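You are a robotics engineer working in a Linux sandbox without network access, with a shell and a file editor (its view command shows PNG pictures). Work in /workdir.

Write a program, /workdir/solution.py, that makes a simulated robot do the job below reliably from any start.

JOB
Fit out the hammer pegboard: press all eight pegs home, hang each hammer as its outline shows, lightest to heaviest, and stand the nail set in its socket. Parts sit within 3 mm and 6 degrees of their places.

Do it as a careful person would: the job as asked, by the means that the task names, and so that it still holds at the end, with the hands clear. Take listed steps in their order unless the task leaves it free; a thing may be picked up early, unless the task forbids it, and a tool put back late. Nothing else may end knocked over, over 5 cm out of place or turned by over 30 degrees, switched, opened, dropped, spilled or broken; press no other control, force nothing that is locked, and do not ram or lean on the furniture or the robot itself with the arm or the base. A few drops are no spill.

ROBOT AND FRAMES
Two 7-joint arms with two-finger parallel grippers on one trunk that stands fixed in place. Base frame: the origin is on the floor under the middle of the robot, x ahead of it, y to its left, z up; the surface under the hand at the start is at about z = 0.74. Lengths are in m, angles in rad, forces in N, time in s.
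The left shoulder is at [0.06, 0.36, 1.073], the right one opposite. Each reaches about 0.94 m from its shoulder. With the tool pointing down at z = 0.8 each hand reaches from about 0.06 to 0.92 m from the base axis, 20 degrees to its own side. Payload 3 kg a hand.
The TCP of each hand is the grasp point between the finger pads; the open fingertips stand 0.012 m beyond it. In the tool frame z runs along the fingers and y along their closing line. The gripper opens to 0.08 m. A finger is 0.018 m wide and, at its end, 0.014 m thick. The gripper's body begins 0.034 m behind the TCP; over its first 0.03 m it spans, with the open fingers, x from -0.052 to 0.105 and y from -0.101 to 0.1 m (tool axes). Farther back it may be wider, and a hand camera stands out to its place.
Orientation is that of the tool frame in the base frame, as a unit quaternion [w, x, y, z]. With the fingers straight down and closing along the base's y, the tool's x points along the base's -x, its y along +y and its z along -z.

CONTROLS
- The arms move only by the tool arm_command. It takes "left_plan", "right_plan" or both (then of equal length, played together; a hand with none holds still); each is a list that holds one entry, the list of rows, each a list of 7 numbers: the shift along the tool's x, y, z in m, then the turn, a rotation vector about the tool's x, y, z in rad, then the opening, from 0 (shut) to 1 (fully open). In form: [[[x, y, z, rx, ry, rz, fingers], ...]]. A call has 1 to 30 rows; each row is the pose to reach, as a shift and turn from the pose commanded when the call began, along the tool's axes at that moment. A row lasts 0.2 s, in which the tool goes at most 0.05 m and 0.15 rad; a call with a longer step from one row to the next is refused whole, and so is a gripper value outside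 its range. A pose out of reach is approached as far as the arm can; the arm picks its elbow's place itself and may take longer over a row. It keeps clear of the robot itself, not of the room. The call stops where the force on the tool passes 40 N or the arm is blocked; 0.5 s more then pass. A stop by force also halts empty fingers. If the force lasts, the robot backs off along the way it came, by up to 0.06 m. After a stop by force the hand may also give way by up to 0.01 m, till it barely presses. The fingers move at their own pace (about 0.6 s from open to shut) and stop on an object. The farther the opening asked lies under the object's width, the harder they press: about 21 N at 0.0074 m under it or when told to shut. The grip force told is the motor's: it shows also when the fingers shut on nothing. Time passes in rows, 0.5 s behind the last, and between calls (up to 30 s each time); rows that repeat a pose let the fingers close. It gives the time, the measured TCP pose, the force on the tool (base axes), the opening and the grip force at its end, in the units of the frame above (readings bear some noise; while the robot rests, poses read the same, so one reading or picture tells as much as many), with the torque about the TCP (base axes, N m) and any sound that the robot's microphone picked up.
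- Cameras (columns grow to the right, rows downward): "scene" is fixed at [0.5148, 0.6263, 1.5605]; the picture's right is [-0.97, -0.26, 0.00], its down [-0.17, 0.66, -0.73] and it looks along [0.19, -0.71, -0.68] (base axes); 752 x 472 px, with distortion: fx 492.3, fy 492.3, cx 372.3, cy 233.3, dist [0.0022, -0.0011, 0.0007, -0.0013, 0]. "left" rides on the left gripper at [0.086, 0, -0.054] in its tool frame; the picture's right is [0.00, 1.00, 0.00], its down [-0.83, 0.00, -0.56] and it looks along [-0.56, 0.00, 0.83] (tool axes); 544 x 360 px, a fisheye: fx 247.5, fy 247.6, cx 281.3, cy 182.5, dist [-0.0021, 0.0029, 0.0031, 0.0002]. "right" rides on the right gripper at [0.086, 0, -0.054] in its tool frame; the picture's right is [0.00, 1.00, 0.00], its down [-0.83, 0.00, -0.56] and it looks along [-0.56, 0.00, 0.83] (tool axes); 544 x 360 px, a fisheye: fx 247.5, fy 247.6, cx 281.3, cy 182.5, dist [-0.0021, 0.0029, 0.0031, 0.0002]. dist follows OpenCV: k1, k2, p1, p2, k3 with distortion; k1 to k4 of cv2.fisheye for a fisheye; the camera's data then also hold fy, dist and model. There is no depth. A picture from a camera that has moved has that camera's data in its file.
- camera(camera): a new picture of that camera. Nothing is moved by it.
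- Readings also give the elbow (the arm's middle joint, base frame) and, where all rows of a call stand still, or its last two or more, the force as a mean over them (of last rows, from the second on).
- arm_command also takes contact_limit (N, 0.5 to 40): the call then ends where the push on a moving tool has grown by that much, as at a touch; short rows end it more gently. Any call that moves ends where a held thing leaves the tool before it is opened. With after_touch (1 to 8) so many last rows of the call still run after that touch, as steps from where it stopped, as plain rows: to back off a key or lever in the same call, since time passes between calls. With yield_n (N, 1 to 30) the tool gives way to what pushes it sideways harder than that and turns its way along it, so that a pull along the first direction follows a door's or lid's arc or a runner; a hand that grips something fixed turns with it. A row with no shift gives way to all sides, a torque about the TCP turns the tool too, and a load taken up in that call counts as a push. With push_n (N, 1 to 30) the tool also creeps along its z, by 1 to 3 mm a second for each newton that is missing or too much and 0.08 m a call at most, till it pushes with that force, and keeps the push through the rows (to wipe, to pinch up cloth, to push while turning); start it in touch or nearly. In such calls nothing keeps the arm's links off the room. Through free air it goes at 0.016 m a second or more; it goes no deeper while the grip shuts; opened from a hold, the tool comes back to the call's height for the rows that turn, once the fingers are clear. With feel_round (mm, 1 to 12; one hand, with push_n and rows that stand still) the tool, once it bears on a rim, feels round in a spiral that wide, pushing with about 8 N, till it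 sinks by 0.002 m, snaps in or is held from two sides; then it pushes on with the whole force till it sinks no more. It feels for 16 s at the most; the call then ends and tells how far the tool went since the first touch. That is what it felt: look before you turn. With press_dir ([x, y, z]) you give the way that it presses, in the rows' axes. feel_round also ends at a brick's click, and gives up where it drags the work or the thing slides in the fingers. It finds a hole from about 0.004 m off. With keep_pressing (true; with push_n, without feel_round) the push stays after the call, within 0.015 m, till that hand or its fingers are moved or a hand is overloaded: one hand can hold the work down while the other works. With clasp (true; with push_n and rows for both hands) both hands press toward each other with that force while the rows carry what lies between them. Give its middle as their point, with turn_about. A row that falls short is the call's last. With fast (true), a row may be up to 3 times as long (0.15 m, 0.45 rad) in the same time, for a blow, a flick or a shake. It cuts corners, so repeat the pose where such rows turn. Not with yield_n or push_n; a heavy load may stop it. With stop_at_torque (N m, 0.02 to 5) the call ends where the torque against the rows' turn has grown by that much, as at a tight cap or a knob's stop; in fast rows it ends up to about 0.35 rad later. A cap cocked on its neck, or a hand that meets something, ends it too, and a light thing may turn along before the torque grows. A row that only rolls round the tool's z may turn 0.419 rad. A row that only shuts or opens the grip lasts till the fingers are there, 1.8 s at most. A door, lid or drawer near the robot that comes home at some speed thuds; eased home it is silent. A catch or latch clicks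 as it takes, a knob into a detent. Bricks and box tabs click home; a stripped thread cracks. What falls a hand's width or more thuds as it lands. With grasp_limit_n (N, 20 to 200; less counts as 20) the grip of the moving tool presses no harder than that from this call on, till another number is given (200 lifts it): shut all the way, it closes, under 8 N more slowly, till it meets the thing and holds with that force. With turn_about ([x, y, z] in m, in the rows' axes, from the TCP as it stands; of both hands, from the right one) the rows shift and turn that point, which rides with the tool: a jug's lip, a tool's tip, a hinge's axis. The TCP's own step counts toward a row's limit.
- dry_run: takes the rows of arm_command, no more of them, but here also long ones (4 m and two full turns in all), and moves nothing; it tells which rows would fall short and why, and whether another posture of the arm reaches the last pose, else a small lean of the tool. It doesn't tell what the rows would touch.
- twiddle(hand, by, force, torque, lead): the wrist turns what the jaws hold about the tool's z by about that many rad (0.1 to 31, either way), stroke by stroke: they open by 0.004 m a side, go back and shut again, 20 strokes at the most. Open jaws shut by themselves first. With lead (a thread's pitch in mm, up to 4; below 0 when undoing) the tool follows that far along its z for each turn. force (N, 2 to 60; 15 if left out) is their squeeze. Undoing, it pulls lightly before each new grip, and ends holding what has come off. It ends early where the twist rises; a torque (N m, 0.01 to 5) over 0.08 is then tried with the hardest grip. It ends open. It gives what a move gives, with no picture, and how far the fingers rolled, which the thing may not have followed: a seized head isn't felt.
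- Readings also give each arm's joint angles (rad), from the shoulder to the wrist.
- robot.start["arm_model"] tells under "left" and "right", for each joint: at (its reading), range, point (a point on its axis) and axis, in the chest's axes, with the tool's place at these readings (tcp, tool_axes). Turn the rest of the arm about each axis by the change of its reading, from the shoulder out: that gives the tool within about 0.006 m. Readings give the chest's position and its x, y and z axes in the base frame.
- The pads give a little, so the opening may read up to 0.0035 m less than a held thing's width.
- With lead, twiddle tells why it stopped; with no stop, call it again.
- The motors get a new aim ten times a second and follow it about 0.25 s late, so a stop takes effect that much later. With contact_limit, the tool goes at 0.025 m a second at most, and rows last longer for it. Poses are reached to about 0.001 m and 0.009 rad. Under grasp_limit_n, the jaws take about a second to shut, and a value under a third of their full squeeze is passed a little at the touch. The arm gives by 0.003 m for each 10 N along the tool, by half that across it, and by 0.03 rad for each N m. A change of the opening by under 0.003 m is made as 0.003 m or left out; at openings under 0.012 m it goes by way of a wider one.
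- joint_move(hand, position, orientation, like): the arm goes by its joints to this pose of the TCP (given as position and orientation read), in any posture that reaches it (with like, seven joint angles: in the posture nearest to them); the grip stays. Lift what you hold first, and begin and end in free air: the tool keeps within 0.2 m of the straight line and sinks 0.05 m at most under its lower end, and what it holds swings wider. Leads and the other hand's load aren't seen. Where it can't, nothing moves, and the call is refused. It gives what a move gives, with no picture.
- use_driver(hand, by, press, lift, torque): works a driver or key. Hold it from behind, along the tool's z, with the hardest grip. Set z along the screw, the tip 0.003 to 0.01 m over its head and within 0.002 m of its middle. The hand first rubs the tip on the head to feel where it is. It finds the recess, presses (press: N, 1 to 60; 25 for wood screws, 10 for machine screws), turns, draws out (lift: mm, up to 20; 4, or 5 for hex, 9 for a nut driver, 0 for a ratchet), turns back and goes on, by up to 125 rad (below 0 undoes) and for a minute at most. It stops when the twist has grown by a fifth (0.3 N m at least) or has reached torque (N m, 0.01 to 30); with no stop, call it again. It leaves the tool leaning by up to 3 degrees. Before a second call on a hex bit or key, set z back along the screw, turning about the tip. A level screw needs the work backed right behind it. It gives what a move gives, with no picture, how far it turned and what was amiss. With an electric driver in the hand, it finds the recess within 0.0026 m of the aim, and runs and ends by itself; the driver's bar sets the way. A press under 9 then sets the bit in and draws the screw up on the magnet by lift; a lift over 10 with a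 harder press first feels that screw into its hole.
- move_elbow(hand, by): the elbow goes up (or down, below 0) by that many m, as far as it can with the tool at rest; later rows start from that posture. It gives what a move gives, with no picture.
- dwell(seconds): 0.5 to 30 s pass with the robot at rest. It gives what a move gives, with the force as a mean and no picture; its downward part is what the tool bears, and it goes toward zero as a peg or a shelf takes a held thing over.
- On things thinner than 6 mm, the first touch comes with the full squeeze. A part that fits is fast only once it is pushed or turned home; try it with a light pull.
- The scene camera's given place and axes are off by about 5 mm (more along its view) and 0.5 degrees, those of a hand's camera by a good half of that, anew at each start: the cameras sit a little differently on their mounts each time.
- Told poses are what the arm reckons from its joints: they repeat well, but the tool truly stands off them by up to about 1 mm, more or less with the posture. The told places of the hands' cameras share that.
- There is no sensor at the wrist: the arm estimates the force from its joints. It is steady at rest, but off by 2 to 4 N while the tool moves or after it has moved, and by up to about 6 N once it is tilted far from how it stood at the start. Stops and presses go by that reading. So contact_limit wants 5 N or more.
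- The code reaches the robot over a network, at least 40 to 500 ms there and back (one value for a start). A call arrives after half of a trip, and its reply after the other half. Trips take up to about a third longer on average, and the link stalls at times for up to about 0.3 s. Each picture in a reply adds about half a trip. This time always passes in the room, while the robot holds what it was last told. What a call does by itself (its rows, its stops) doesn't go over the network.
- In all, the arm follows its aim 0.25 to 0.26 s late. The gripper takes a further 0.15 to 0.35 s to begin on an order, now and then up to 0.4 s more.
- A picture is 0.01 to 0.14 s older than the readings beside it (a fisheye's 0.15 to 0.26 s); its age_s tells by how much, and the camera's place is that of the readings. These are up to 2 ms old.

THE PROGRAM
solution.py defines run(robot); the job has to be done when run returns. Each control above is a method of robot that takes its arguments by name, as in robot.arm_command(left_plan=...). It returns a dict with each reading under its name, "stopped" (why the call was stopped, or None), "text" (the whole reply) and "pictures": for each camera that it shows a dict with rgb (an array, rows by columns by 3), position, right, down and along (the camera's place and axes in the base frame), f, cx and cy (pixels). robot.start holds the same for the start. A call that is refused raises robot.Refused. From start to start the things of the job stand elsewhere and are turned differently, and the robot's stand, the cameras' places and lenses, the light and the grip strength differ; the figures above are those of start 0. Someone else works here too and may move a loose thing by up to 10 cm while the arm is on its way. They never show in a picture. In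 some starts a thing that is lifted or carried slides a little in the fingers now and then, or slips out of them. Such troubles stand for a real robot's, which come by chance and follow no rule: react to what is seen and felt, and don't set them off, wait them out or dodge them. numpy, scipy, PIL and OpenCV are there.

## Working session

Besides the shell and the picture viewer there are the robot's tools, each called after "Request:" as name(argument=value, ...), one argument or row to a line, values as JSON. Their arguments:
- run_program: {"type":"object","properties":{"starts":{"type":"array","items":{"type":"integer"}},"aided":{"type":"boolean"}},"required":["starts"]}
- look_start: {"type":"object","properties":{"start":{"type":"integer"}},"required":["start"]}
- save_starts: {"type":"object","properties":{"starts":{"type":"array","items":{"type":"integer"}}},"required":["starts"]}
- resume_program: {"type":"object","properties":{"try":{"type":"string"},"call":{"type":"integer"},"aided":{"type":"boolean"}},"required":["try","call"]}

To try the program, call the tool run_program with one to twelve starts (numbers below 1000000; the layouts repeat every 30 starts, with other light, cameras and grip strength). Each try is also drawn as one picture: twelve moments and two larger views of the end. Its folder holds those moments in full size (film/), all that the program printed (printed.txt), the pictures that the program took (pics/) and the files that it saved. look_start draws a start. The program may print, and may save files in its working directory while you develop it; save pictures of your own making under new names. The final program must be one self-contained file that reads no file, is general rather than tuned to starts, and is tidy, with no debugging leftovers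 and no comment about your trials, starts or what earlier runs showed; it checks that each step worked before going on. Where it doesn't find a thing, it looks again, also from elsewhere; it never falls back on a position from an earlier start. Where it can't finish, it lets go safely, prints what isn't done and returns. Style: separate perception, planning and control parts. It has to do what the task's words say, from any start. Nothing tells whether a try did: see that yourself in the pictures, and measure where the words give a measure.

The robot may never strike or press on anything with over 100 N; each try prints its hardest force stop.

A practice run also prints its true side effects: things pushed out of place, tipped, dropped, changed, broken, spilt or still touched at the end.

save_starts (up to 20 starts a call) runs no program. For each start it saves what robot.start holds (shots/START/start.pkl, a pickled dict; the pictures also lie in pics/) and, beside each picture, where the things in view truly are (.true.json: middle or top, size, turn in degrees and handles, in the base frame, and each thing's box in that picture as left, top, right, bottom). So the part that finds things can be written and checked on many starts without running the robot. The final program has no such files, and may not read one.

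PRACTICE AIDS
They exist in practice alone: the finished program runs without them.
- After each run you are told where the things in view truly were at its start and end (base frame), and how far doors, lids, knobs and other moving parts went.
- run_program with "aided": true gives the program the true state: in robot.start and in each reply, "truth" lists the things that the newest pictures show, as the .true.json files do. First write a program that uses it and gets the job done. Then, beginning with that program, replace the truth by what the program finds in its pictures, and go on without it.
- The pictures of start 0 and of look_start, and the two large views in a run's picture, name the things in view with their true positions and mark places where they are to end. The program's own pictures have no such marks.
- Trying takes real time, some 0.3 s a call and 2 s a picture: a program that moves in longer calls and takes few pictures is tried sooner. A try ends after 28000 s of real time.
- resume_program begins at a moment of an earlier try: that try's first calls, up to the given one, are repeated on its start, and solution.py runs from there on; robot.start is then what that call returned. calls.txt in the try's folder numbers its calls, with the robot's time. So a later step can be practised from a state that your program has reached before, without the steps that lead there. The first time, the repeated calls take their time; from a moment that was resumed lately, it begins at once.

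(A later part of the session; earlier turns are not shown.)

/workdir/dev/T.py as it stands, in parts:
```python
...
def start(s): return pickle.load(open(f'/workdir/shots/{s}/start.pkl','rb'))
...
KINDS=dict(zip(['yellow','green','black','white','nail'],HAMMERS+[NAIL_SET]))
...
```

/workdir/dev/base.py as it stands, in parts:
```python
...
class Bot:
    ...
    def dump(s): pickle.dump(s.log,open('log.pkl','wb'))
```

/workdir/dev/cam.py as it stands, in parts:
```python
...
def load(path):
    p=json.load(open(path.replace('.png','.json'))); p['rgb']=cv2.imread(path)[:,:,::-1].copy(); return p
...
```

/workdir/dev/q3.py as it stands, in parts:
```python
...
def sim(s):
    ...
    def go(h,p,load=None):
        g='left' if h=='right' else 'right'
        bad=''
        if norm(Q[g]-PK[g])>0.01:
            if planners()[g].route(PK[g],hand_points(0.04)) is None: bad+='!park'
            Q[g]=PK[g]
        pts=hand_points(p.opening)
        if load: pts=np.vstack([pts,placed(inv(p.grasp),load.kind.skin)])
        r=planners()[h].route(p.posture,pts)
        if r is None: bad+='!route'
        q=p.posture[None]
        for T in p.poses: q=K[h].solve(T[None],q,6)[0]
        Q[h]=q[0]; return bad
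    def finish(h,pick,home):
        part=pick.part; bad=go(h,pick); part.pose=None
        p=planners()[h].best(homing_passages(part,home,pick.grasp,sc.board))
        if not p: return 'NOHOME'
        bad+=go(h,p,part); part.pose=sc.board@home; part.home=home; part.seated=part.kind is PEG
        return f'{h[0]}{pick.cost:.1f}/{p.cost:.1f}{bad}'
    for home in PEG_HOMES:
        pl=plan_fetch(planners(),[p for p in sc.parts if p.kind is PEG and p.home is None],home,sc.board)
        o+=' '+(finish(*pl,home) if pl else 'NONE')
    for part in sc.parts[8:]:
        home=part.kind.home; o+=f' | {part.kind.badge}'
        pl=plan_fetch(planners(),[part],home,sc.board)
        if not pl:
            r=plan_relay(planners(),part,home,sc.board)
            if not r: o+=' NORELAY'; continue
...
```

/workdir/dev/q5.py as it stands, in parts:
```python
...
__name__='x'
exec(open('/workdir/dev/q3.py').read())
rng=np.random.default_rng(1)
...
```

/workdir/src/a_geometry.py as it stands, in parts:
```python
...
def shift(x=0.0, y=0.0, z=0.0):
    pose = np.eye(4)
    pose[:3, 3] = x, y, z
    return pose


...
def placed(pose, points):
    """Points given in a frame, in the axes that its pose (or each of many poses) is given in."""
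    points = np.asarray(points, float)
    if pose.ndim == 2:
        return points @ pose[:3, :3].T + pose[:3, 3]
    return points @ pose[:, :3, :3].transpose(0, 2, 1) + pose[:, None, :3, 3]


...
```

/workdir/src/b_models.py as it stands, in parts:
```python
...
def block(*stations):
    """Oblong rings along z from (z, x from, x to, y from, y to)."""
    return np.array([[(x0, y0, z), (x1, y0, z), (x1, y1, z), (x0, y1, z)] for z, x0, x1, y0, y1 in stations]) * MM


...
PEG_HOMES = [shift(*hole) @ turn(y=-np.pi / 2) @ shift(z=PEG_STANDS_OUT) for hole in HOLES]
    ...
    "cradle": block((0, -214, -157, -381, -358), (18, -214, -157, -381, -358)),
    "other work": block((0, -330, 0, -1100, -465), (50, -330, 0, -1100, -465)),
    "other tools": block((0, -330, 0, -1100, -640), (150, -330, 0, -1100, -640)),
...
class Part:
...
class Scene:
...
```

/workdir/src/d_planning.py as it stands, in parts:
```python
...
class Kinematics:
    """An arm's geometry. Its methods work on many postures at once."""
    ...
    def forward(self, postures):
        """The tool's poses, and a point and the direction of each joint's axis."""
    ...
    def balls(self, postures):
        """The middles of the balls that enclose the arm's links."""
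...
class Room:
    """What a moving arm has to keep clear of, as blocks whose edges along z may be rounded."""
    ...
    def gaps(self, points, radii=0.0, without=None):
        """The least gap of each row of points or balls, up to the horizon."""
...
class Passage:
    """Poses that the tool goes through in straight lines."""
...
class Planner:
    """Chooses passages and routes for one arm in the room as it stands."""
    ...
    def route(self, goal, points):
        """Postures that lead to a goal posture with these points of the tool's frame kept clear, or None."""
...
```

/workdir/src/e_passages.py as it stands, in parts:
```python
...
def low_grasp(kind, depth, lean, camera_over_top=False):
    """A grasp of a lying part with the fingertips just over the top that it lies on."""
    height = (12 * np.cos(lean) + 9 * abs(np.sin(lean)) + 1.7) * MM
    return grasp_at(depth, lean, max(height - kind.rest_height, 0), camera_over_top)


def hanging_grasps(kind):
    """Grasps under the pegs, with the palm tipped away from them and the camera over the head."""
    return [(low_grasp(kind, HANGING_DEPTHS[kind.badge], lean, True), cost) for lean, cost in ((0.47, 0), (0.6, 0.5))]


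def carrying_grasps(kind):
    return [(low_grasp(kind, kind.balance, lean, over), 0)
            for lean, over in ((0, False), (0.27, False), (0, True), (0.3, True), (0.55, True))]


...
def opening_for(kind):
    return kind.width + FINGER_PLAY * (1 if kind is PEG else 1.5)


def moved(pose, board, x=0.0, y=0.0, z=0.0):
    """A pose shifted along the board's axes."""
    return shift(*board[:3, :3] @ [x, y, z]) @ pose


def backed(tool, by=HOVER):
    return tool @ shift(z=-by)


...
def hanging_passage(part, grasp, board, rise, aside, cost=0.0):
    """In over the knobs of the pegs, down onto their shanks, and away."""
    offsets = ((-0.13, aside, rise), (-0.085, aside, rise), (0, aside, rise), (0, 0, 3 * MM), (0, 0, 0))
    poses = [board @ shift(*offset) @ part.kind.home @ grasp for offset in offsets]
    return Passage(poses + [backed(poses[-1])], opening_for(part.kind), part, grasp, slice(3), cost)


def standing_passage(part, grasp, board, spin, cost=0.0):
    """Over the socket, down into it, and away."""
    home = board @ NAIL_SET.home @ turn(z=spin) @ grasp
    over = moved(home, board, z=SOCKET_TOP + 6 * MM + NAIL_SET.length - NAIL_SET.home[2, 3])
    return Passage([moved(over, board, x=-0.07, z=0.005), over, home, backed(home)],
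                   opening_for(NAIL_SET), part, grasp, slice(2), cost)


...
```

View /workdir/view/a.png

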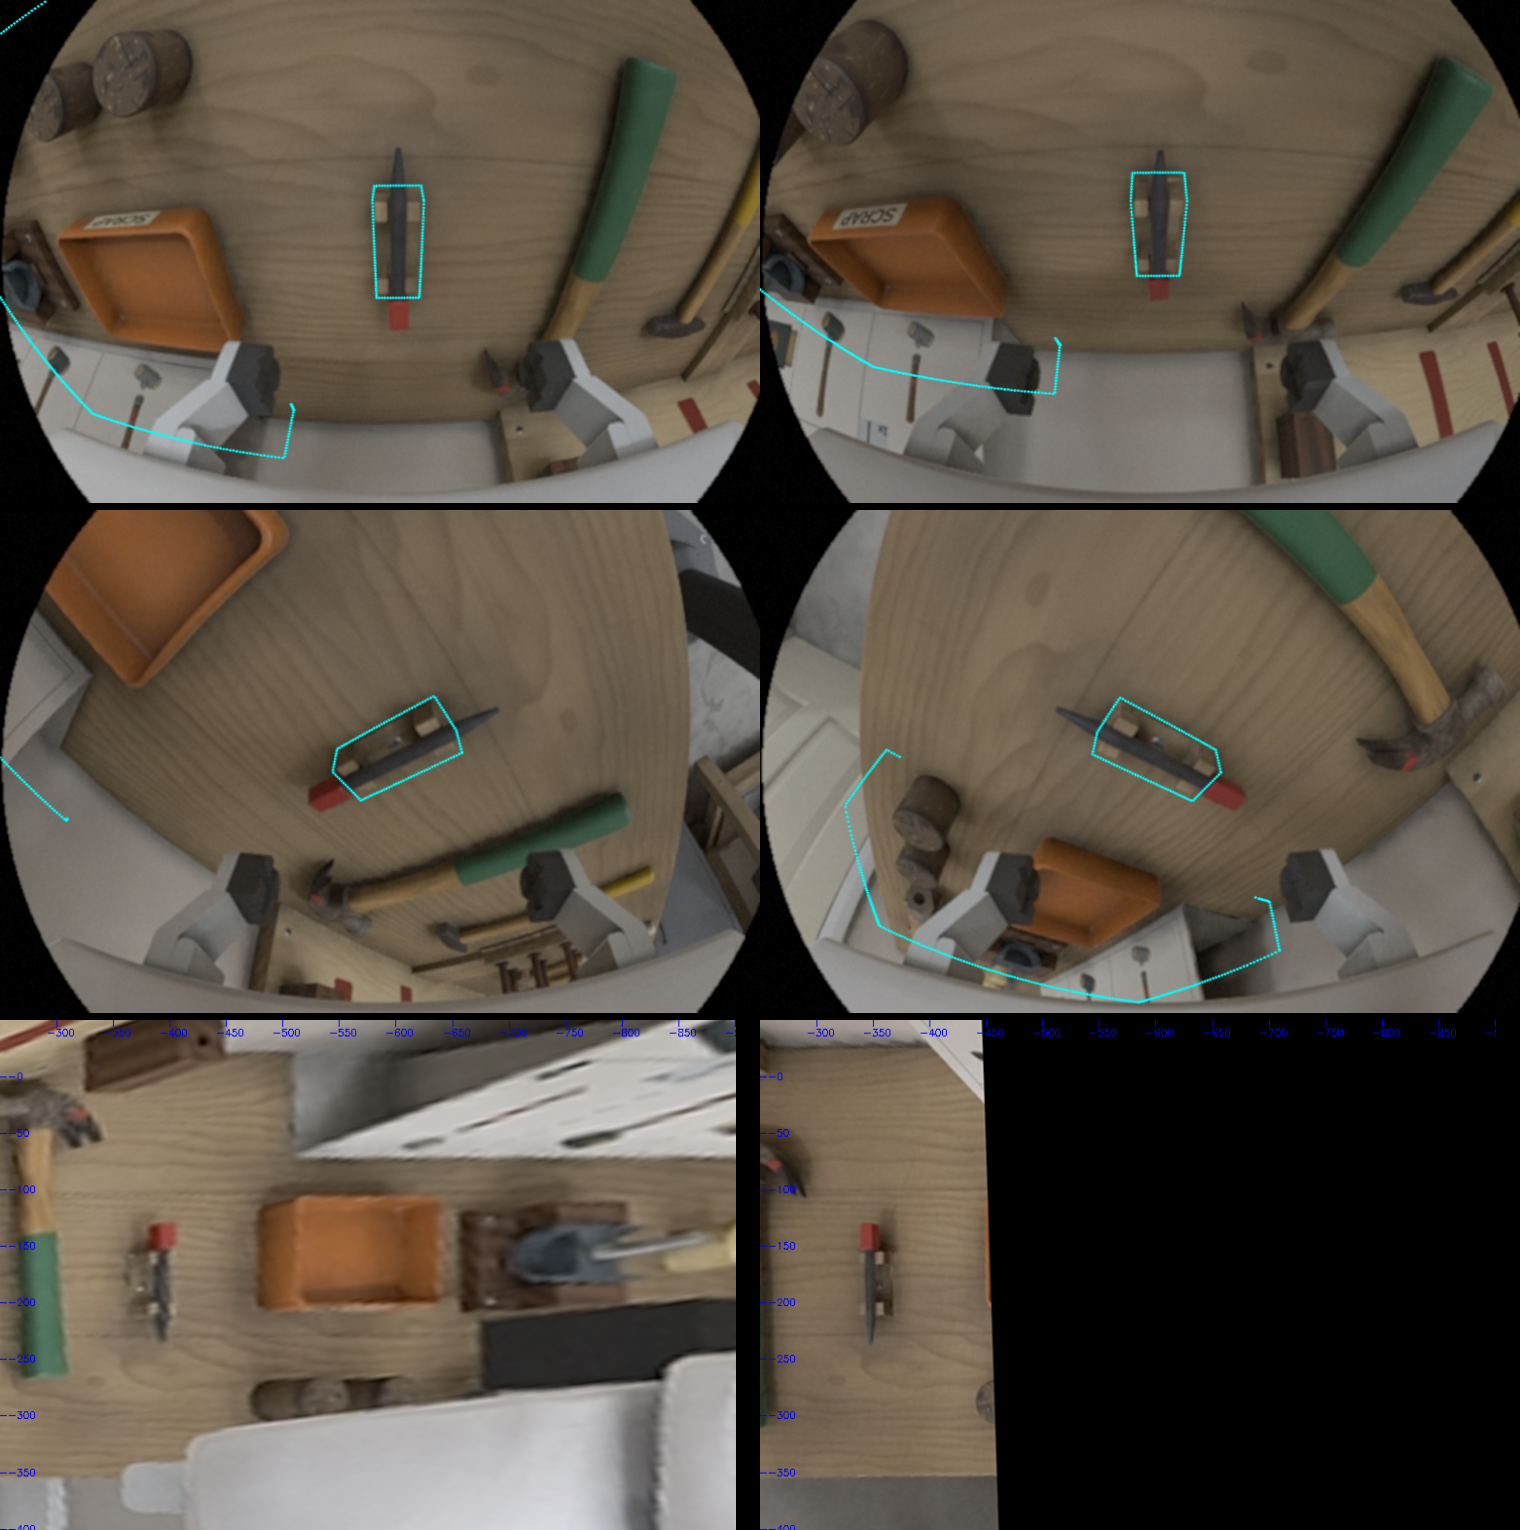

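```bash
cd /workdir; python3 - <<'EOF'
p='/workdir/src/b_models.py'; s=open(p).read()
s=s.replace('block((0, -330, 0, -1100, -465), (50, -330, 0, -1100, -465))','block((0, -310, 0, -1100, -470), (35, -310, 0, -1100, -470))')
open(p,'w').write(s)
p='/workdir/src/e_passages.py'; s=open(p).read()
s=s.replace('for lean, cost in ((0.47, 0), (0.6, 0.5))]','for lean, cost in ((0.47, 0), (0.36, 0))]')
s=s.replace('''    offsets = ((-0.13, aside, rise), (-0.085, aside, rise), (0, aside, rise), (0, 0, 3 * MM), (0, 0, 0))
    poses = [board @ shift(*offset) @ part.kind.home @ grasp for offset in offsets]
    return Passage(poses + [backed(poses[-1])], opening_for(part.kind), part, grasp, slice(3), cost)''',
'''    offsets = ((-0.11, aside, rise), (-0.08, aside, rise), (0, aside, rise), (0, 0, 3 * MM), (0, 0, 0), (-0.085, 0, 0))
    return Passage([board @ shift(*offset) @ part.kind.home @ grasp for offset in offsets],
                   opening_for(part.kind), part, grasp, slice(3), cost)''')
s=s.replace("return Passage([moved(over, board, x=-0.07, z=0.005), over, home, backed(home)],","return Passage([moved(over, board, x=-0.07, z=0.005), over, home, moved(home, board, x=-0.07)],")
open(p,'w').write(s)
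p='/workdir/dev/q3.py'; s=open(p).read()
s=s.replace("for home in PEG_HOMES:","for home in PEG_HOMES[::-1 if sc.board[1,3]>0 else 1]:")
open(p,'w').write(s)
EOF
OMP_NUM_THREADS=1 python3 dev/q3.py 0 15 16 23 11 18 4 17 19 20 24 28
```

```text
0: l0.6/0.5 l0.5/0.5 l0.7/0.3 l0.5/0.3 l0.6/0.4 r0.5/0.6 r1.5/0.6 r0.9/1.0 | yellow relay r1.3 [-140.    0.] l0.8/0.8 | green NORELAY | black relay l1.3 [-140.    0.] r0.8/1.1 | white r1.9/1.0 | red r0.8/1.3 68s
15: l0.7/0.4 l0.8/0.4 l1.1/0.4 r0.5/0.4 r0.7/0.6 r0.7/0.5 r1.6/0.5 r0.8/0.8 | yellow relay r1.3 [-140.    0.] l0.9/0.8 | green r1.0/1.0 | black relay l1.4 [-140.    0.] r0.8/1.2 | white r1.6/1.1 | red r1.0/1.1 30s
16: r0.6/0.5 r0.6/0.4 r0.7/0.4 l0.5/0.4 l0.7/0.6 l0.8/0.6 l1.9/1.1 l0.9/1.6 | yellow l1.6/0.9 | green relay r1.3 [-140.    0.] l0.9/1.0 | black l1.1/1.3 | white relay l1.4 [-140.    0.] r0.9/0.9 | red r0.8/1.6 36s
23: r0.6/0.5 r0.5/0.4 r0.7/0.3 r0.5/0.3 l0.6/0.6 l0.6/0.5 l1.4/0.5!route l0.8/1.8 | yellow l1.0/0.8 | green relay r1.1 [-140.    0.] l0.9/1.0 | black l1.1/1.2 | white l1.5/1.1!route | red r0.8/1.6 31s
11: r0.5/0.4 r0.4/0.3 r0.6/0.3 r0.5/0.4 r0.7/0.6 r0.6/0.5 r0.6/0.5 r0.6/0.8 | yellow r1.2/0.9 | green r0.9/1.1 | black relay l1.3 [-140.    0.] r0.8/1.2 | white r1.7/1.1 | red r0.8/1.2 33s
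18: r0.6/0.5 r0.6/0.4 r0.7/0.4 l0.5/0.4 l0.7/0.6 l0.8/0.6 l1.9/1.1 l0.9/1.6 | yellow l1.2/0.9 | green relay r1.5 [-140.    0.] l0.9/1.0 | black l1.1/1.3 | white relay l0.9 [-140.    0.] r0.9/0.9 | red r0.8/1.6 28s
4: r0.6/0.5 r0.5/0.5 r0.7/0.3 r0.5/0.3 r0.6/0.4 l0.5/0.6 l1.8/0.8 l0.9/1.0 | yellow l1.2/0.8 | green relay r1.2 [-140.    0.] l0.8/0.9 | black l1.1/1.2 | white NORELAY | red r0.8/1.6 45s
17: l0.6/0.6 l0.6/0.4 l0.7/0.4 l0.5/0.3 r0.7/0.4 r0.8/0.4 r2.0/0.5 r0.9/0.7 | yellow relay r1.3 [-140.    0.] l0.8/0.8 | green relay r1.2 [-140.    0.] l0.8/0.9 | black relay l1.3 [-140.    0.] r0.8/1.2 | white relay l1.4 [-140.    0.] r0.9/0.9 | red r0.8/1.5 27s
19: l0.6/0.6 l0.6/0.4 l0.7/0.4 l0.5/0.3 l0.6/0.3 l0.4/0.3 r1.4/0.5 r0.9/0.8 | yellow relay r1.5 [-140.    0.] l0.8/0.8 | green relay r1.6 [-140.    0.] l0.8/0.9 | black l1.0/1.3 | white r1.8/0.9 | red r0.8/1.6 27s
20: l0.6/0.6 l0.6/0.4 l0.7/0.4 l0.5/0.3 r0.7/0.4 r0.8/0.4 r2.1/0.5 r0.9/0.7 | yellow relay r1.3 [-140.    0.] l0.8/0.8 | green relay r1.4 [-140.    0.] l0.8/0.9 | black relay l1.3 [-140.    0.] r0.8/1.2 | white r2.0/1.0 | red r0.8/1.5 29s
24: l0.6/0.6 l0.6/0.4 l0.7/0.4 l0.5/0.3 r0.7/0.4 r0.8/0.4 r2.1/0.5 r0.9/0.7 | yellow relay r1.3 [-140.    0.] l0.8/0.8 | green relay r1.1 [-140.    0.] l0.8/0.9 | black relay l1.3 [-140.    0.] r0.8/1.2 | white r1.7/0.9 | red r0.8/1.5 33s
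28: l0.6/0.6 l0.6/0.4 l0.7/0.4 l0.5/0.3 l0.6/0.3 l0.4/0.3 r1.4/0.5 r0.9/0.8 | yellow l1.6/0.8 | green relay r1.8 [-140.    0.] l0.8/0.9 | black l1.0/1.3 | white relay l1.6 [-140.    0.] r0.9/0.9 | red r0.8/1.6 34s
```

```bash
cd /workdir; python3 - <<'EOF'
p='/workdir/src/e_passages.py'; s=open(p).read()
s=s.replace('''    return [(low_grasp(kind, kind.balance, lean, over), 0)
            for lean, over in ((0, False), (0.27, False), (0, True), (0.3, True), (0.55, True))]''','''    return [(low_grasp(kind, kind.balance + extra, lean, over), 40 * extra) for extra in (0, 0.01, 0.02)
            for lean, over in ((0, False), (0.27, False), (0.15, True), (0.5, True))]''')
open(p,'w').write(s)
p='/workdir/dev/q3.py'; s=open(p).read()
s=s.replace("if r is None: bad+='!route'","if r is None: bad+='!route'; pickle.dump((s,h,Q[h],p.posture,pts,sc.board,[(x.kind.badge,x.pose,x.seated) for x in sc.parts]),open(f'/tmp/route{s}_{int(time.time())%1000}.pkl','wb')); print(h,Q[h].round(2),p.posture.round(2))")
open(p,'w').write(s)
EOF
OMP_NUM_THREADS=1 python3 dev/q3.py 0 4 23 1 2 3 5 6 7 8 9 10 12 13 14 21 22 25 26 27 29
```

```text
0: l0.6/0.5 l0.5/0.5 l0.7/0.3 l0.5/0.3 l0.6/0.4 r0.5/0.6 r1.5/0.6 r0.9/1.0 | yellow relay r1.3 [-140.    0.] l0.8/0.8 | green relay r2.0 [-140.    0.] r0.8/0.9 | black relay l1.3 [-140.    0.] r0.8/1.1 | white relay l3.1 [-140.    0.] r0.9/0.9 | red r0.8/1.3 45s
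4: r0.6/0.5 r0.5/0.5 r0.7/0.3 r0.5/0.3 r0.6/0.4 l0.5/0.6 l1.8/0.8 l0.9/1.0 | yellow l1.2/0.8 | green relay r1.2 [-140.    0.] l0.8/0.9 | black l1.1/1.2 | white relay l2.2 [-140.    0.] r0.8/0.9 | red r0.8/1.6 37s
23: r0.6/0.5 r0.5/0.4 r0.7/0.3 r0.5/0.3 l0.6/0.6 l0.6/0.5 l1.4/0.5!route l0.8/1.8 | yellow l1.0/0.8 | green relay r1.1 [-140.    0.] l0.9/1.0 | black l1.1/1.2 | white l1.5/1.1!route | red r0.8/1.6 29s
1: l0.6/0.5 l0.5/0.5 l0.7/0.3 l0.5/0.3 l0.6/0.4 r0.5/0.6 r1.5/0.6 r0.9/1.0 | yellow l1.7/0.8 | green relay r1.3 [-140.    0.] r0.8/0.9 | black relay l1.3 [-140.    0.] r0.8/1.1 | white r1.5/0.9 | red r0.8/1.3 33s
2: l0.6/0.6 l0.6/0.4 l0.7/0.4 l0.5/0.3 l0.6/0.3 l0.4/0.3 r1.4/0.5 r0.9/0.8 | yellow l1.7/0.8 | green relay r1.9 [-140.    0.] l0.8/0.9 | black l1.0/1.3 | white r1.9/0.9 | red r0.8/1.6 34s
3: l0.6/0.6 l0.6/0.4 l0.7/0.4 l0.5/0.3 l0.6/0.3 l0.4/0.3 r1.4/0.5 r0.9/0.8 | yellow l1.1/0.8 | green relay r1.2 [-140.    0.] l0.8/0.9 | black l1.0/1.3 | white r1.5/0.9 | red r0.8/1.6 33s
5: l0.6/0.6 l0.6/0.4 l0.7/0.4 l0.5/0.3 l0.6/0.3 l0.4/0.3 r1.4/0.5 r0.9/0.8 | yellow relay r1.3 [-140.    0.] l0.8/0.8 | green relay r1.5 [-140.    0.] l0.8/0.9 | black l1.0/1.3 | white r2.4/1.0 | red r0.8/1.6 40s
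6: l0.6/0.6 l0.6/0.4 l0.7/0.4 l0.5/0.3 l0.6/0.3 l0.4/0.3 r1.4/0.5 r0.9/0.8 | yellow l1.9/0.8 | green r0.9/1.0 | black l1.0/1.3 | white r2.3/0.9 | red r0.8/1.6 31s
7: l0.6/0.6 l0.6/0.4 l0.7/0.4 l0.5/0.3 l0.6/0.3 l0.4/0.3 r1.4/0.5 r0.9/0.8 | yellow l1.2/0.8 | green r1.0/1.2 | black l1.0/1.3 | white r1.6/0.9 | red r0.8/1.6 28s
8: l0.6/0.6 l0.6/0.4 l0.7/0.4 l0.5/0.3 l0.6/0.3 l0.4/0.3 r1.4/0.5 r0.9/0.8 | yellow l1.4/0.8 | green r1.1/1.0 | black l1.0/1.3 | white r1.5/0.9 | red r0.8/1.6 28s
9: l0.6/0.6 l0.6/0.4 l0.7/0.4 l0.5/0.3 l0.6/0.3 l0.4/0.3 r1.4/0.5 r0.9/0.8 | yellow relay r1.4 [-140.    0.] l0.8/0.8 | green r0.9/1.0 | black l1.0/1.3 | white r1.8/0.9 | red r0.8/1.6 32s
10: l0.6/0.6 l0.6/0.4 l0.7/0.4 l0.5/0.3 l0.6/0.3 l0.4/0.3 r1.4/0.5 r0.9/0.8 | yellow relay r1.5 [-140.    0.] l0.8/0.8 | green relay r1.2 [-140.    0.] l0.8/0.9 | black l1.1/1.3 | white r1.5/0.9 | red r0.8/1.6 39s
12: l0.5/0.4 l0.5/0.5 l0.6/0.3 l0.6/0.3 l0.6/0.3 r0.5/0.6 r1.5/0.6 r0.9/1.0 | yellow relay r1.4 [-140.    0.] l0.8/0.8 | green r0.9/0.9 | black relay l1.3 [-140.    0.] r0.8/1.1 | white r1.5/0.9 | red r0.8/1.3 39s
13: l0.6/0.6 l0.6/0.4 l0.7/0.4 l0.5/0.3 l0.6/0.3 l0.4/0.3 r1.4/0.5 r0.9/0.8 | yellow l1.2/0.8 | green r0.9/1.3 | black l1.0/1.3 | white r1.6/0.9 | red r0.8/1.6 30s
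14: l0.6/0.6 l0.6/0.4 l0.7/0.4 l0.5/0.3 l0.6/0.3 l0.4/0.3 r1.4/0.5 r0.9/0.8 | yellow relay r1.6 [-140.    0.] l0.8/0.8 | green r0.9/1.2 | black l1.0/1.3 | white r1.5/0.9 | red r0.8/1.6 29s
21: l0.6/0.6 l0.6/0.4 l0.7/0.4 l0.5/0.3 l0.6/0.3 l0.4/0.3 r1.4/0.5 r0.9/0.8 | yellow l1.3/0.8 | green r0.9/1.0 | black l1.0/1.3 | white relay l1.5 [-140.    0.] r0.8/0.9 | red r0.8/1.6 29s
22: l0.6/0.6 l0.6/0.4 l0.7/0.4 l0.5/0.3 l0.6/0.3 l0.4/0.3 r1.4/0.5 r0.9/0.8 | yellow relay r1.5 [-140.    0.] l0.8/0.8 | green r0.9/1.0 | black l1.0/1.3 | white relay l1.7 [-140.    0.] r0.9/0.9 | red r0.8/1.6 32s
25: l0.5/0.4 l0.5/0.5 l0.6/0.3 l0.6/0.3 l0.6/0.4 r0.5/0.6 r1.5/0.6 r0.9/1.0 | yellow relay r1.4 [-140.    0.] l0.8/0.8 | green r1.1/1.0 | black relay l1.3 [-140.    0.] r0.8/1.1 | white r1.6/1.0 | red r0.8/1.3 36s
26: l0.6/0.5 l0.5/0.5 l0.7/0.3 l0.5/0.3 l0.6/0.4 r0.5/0.6 r1.5/0.6 r0.9/1.0 | yellow relay r1.3 [-140.    0.] l0.8/0.8 | green r0.9/1.1 | black relay l1.3 [-140.    0.] r0.8/1.1 | white relay l2.2 [-140.    0.] r0.9/0.9 | red r0.8/1.3 33s
27: l0.6/0.6 l0.6/0.4 l0.7/0.4 l0.5/0.3 l0.6/0.3 l0.4/0.3 r1.4/0.5 r0.9/0.8 | yellow l1.2/0.8 | green r0.9/1.0 | black l1.0/1.3 | white r1.5/0.9 | red r0.8/1.6 22s
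29: l0.6/0.6 l0.6/0.4 l0.7/0.4 l0.5/0.3 l0.6/0.3 l0.4/0.3 r1.4/0.5 r0.9/0.8 | yellow relay r1.3 [-140.    0.] l0.8/0.8 | green r0.9/1.0 | black l1.0/1.3 | white r1.8/0.9 | red r0.8/1.6 25s
left [ 0.18  0.71  0.18  1.63 -0.01  0.6  -0.47] [ 1.1   0.66 -0.93  2.05 -2.48  0.89 -2.02]
left [-0.35  0.87  0.58  1.68 -0.98  0.47 -2.41] [ 0.76  0.92 -0.03  1.5  -2.43  1.36 -0.46]
```

```bash
cd /workdir; cat > dev/q7.py <<'EOF'
exec(open('/workdir/dev/T.py').read())
for f in glob.glob('/tmp/route*.pkl'):
    s,h,q0,q1,pts,b,parts=pickle.load(open(f,'rb')); S=start(s); K=Kinematics(S['arm_model'][h],S['chest position'])
    kinds={k.badge:k for k in list(KINDS.values())+[PEG]}
    sc=Scene(b,[Part(kinds[n],p,seated=se) for n,p,se in parts]); P=Planner(K,q0,Room(sc))
    old=P._slack
    def sl(stops,points):
        dense = np.vstack([np.linspace(a, b, 4) for a, b in zip(stops, stops[1:])]); r=old(stops,points)
        print(round(r,4),len(stops),(P.room.gaps(placed(K.forward(dense)[0],points))*1000).round(),(P.room.gaps(K.balls(dense),K.BALL_RADII)*1000).round()); return r
    P._slack=sl; print(f,q0,q1); print(P.route(q1,pts))
EOF
python3 dev/q7.py
```

```text
/tmp/route23_443.pkl [-0.3482  0.8663  0.5796  1.6804 -0.982   0.4699 -2.4124] [ 0.7565  0.9179 -0.03    1.5015 -2.4316  1.3648 -0.4569]
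-inf 4 [12.  1.  8.  4.  4. 19. 23. 26. 26. 21. 29. 40.] [40. 40. 40. 40. 40. 40. 40. 40. 40. 40. 40. 40.]
-inf 4 [12. 11.  9. 31. 31. 40. 35. 39. 39. 38. 40. 40.] [40. 40. 40. 40. 40. 40. 40. 40. 40. 40. 40. 40.]
-inf 4 [12. 25. 40. 40. 40. 40. 40. 40. 40. 40. 40. 40.] [40. 40. 40. 40. 40. 40. 40. 40. 40. 40. 40. 40.]
-inf 4 [12. -2.  6. 12. 12. 11. 33. 40. 40. 40. 38. 40.] [40. 40. 40. 40. 40. 40. 40. 40. 40. 40. 40. 40.]
-inf 4 [12.  6. 40. 40. 40. 40. 40. 40. 40. 40. 40. 40.] [40. 40. 40. 40. 40. 40. 40. 40. 40. 40. 40. 40.]
-inf 4 [12. 40. 40. 40. 40. 40. 40. 40. 40. 40. 40. 40.] [40. 40. 40. 40. 40. 40. 40. 40. 40. 40. 40. 40.]
-inf 5 [12. -3. 25. 40. 40. 40. 40. 40. 40. 40. 40. 40. 40. 40. 40. 40.] [40. 40. 40. 40. 40. 40. 40. 40. 40. 40. 40. 40. 40. 40. 40. 40.]
-inf 5 [12. 12. 40. 40. 40. 40. 40. 40. 40. 40. 40. 40. 40. 40. 40. 40.] [40. 40. 40. 40. 40. 40. 40. 40. 40. 40. 40. 40. 40. 40. 40. 40.]
None
/tmp/route23_431.pkl [ 0.1795  0.7087  0.1821  1.6292 -0.0147  0.5982 -0.4685] [ 1.1042  0.6635 -0.925   2.0507 -2.4783  0.8865 -2.0188]
-inf 5 [ 4. -4. -2.  1.  1. 21. 26. 34. 34. 40. 40. 40. 40. 40. 40. 40.] [33. 40. 40. 40. 40. 40. 40. 40. 40. 40. 40. 40. 40. 40. 40. 40.]
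-inf 5 [ 4.  4.  7. 19. 19. 39. 40. 40. 40. 40. 40. 40. 40. 40. 40. 40.] [33. 40. 40. 40. 40. 40. 40. 40. 40. 40. 40. 40. 40. 40. 40. 40.]
-inf 5 [ 4. 15. 34. 40. 40. 40. 40. 40. 40. 40. 40. 40. 40. 40. 40. 40.] [33. 40. 40. 40. 40. 40. 40. 40. 40. 40. 40. 40. 40. 40. 40. 40.]
-inf 5 [ 4. -2. 26. 38. 38. 35. 40. 40. 40. 40. 40. 40. 40. 40. 40. 40.] [33. 40. 40. 40. 40. 40. 40. 40. 40. 40. 40. 40. 40. 40. 40. 40.]
-inf 5 [ 4. 19. 40. 40. 40. 40. 40. 40. 40. 40. 40. 40. 40. 40. 40. 40.] [33. 40. 40. 40. 40. 40. 40. 40. 40. 40. 40. 40. 40. 40. 40. 40.]
-inf 5 [ 4. 40. 40. 40. 40. 40. 40. 40. 40. 40. 40. 40. 40. 40. 40. 40.] [33. 40. 40. 40. 40. 40. 40. 40. 40. 40. 40. 40. 40. 40. 40. 40.]
-inf 5 [ 4. 23. 40. 40. 40. 40. 40. 40. 40. 40. 40. 40. 40. 40. 40. 40.] [33. 40. 40. 40. 40. 40. 40. 40. 40. 40. 40. 40. 40. 40. 40. 40.]
-inf 6 [ 4. 29. 40. 40. 40. 40. 40. 40. 40. 40. 40. 40. 40. 40. 40. 40. 40. 40. 40. 40.] [33. 40. 40. 40. 40. 40. 40. 40. 40. 40. 40. 40. 40. 40. 40. 40. 40. 40. 40. 40.]
None
```

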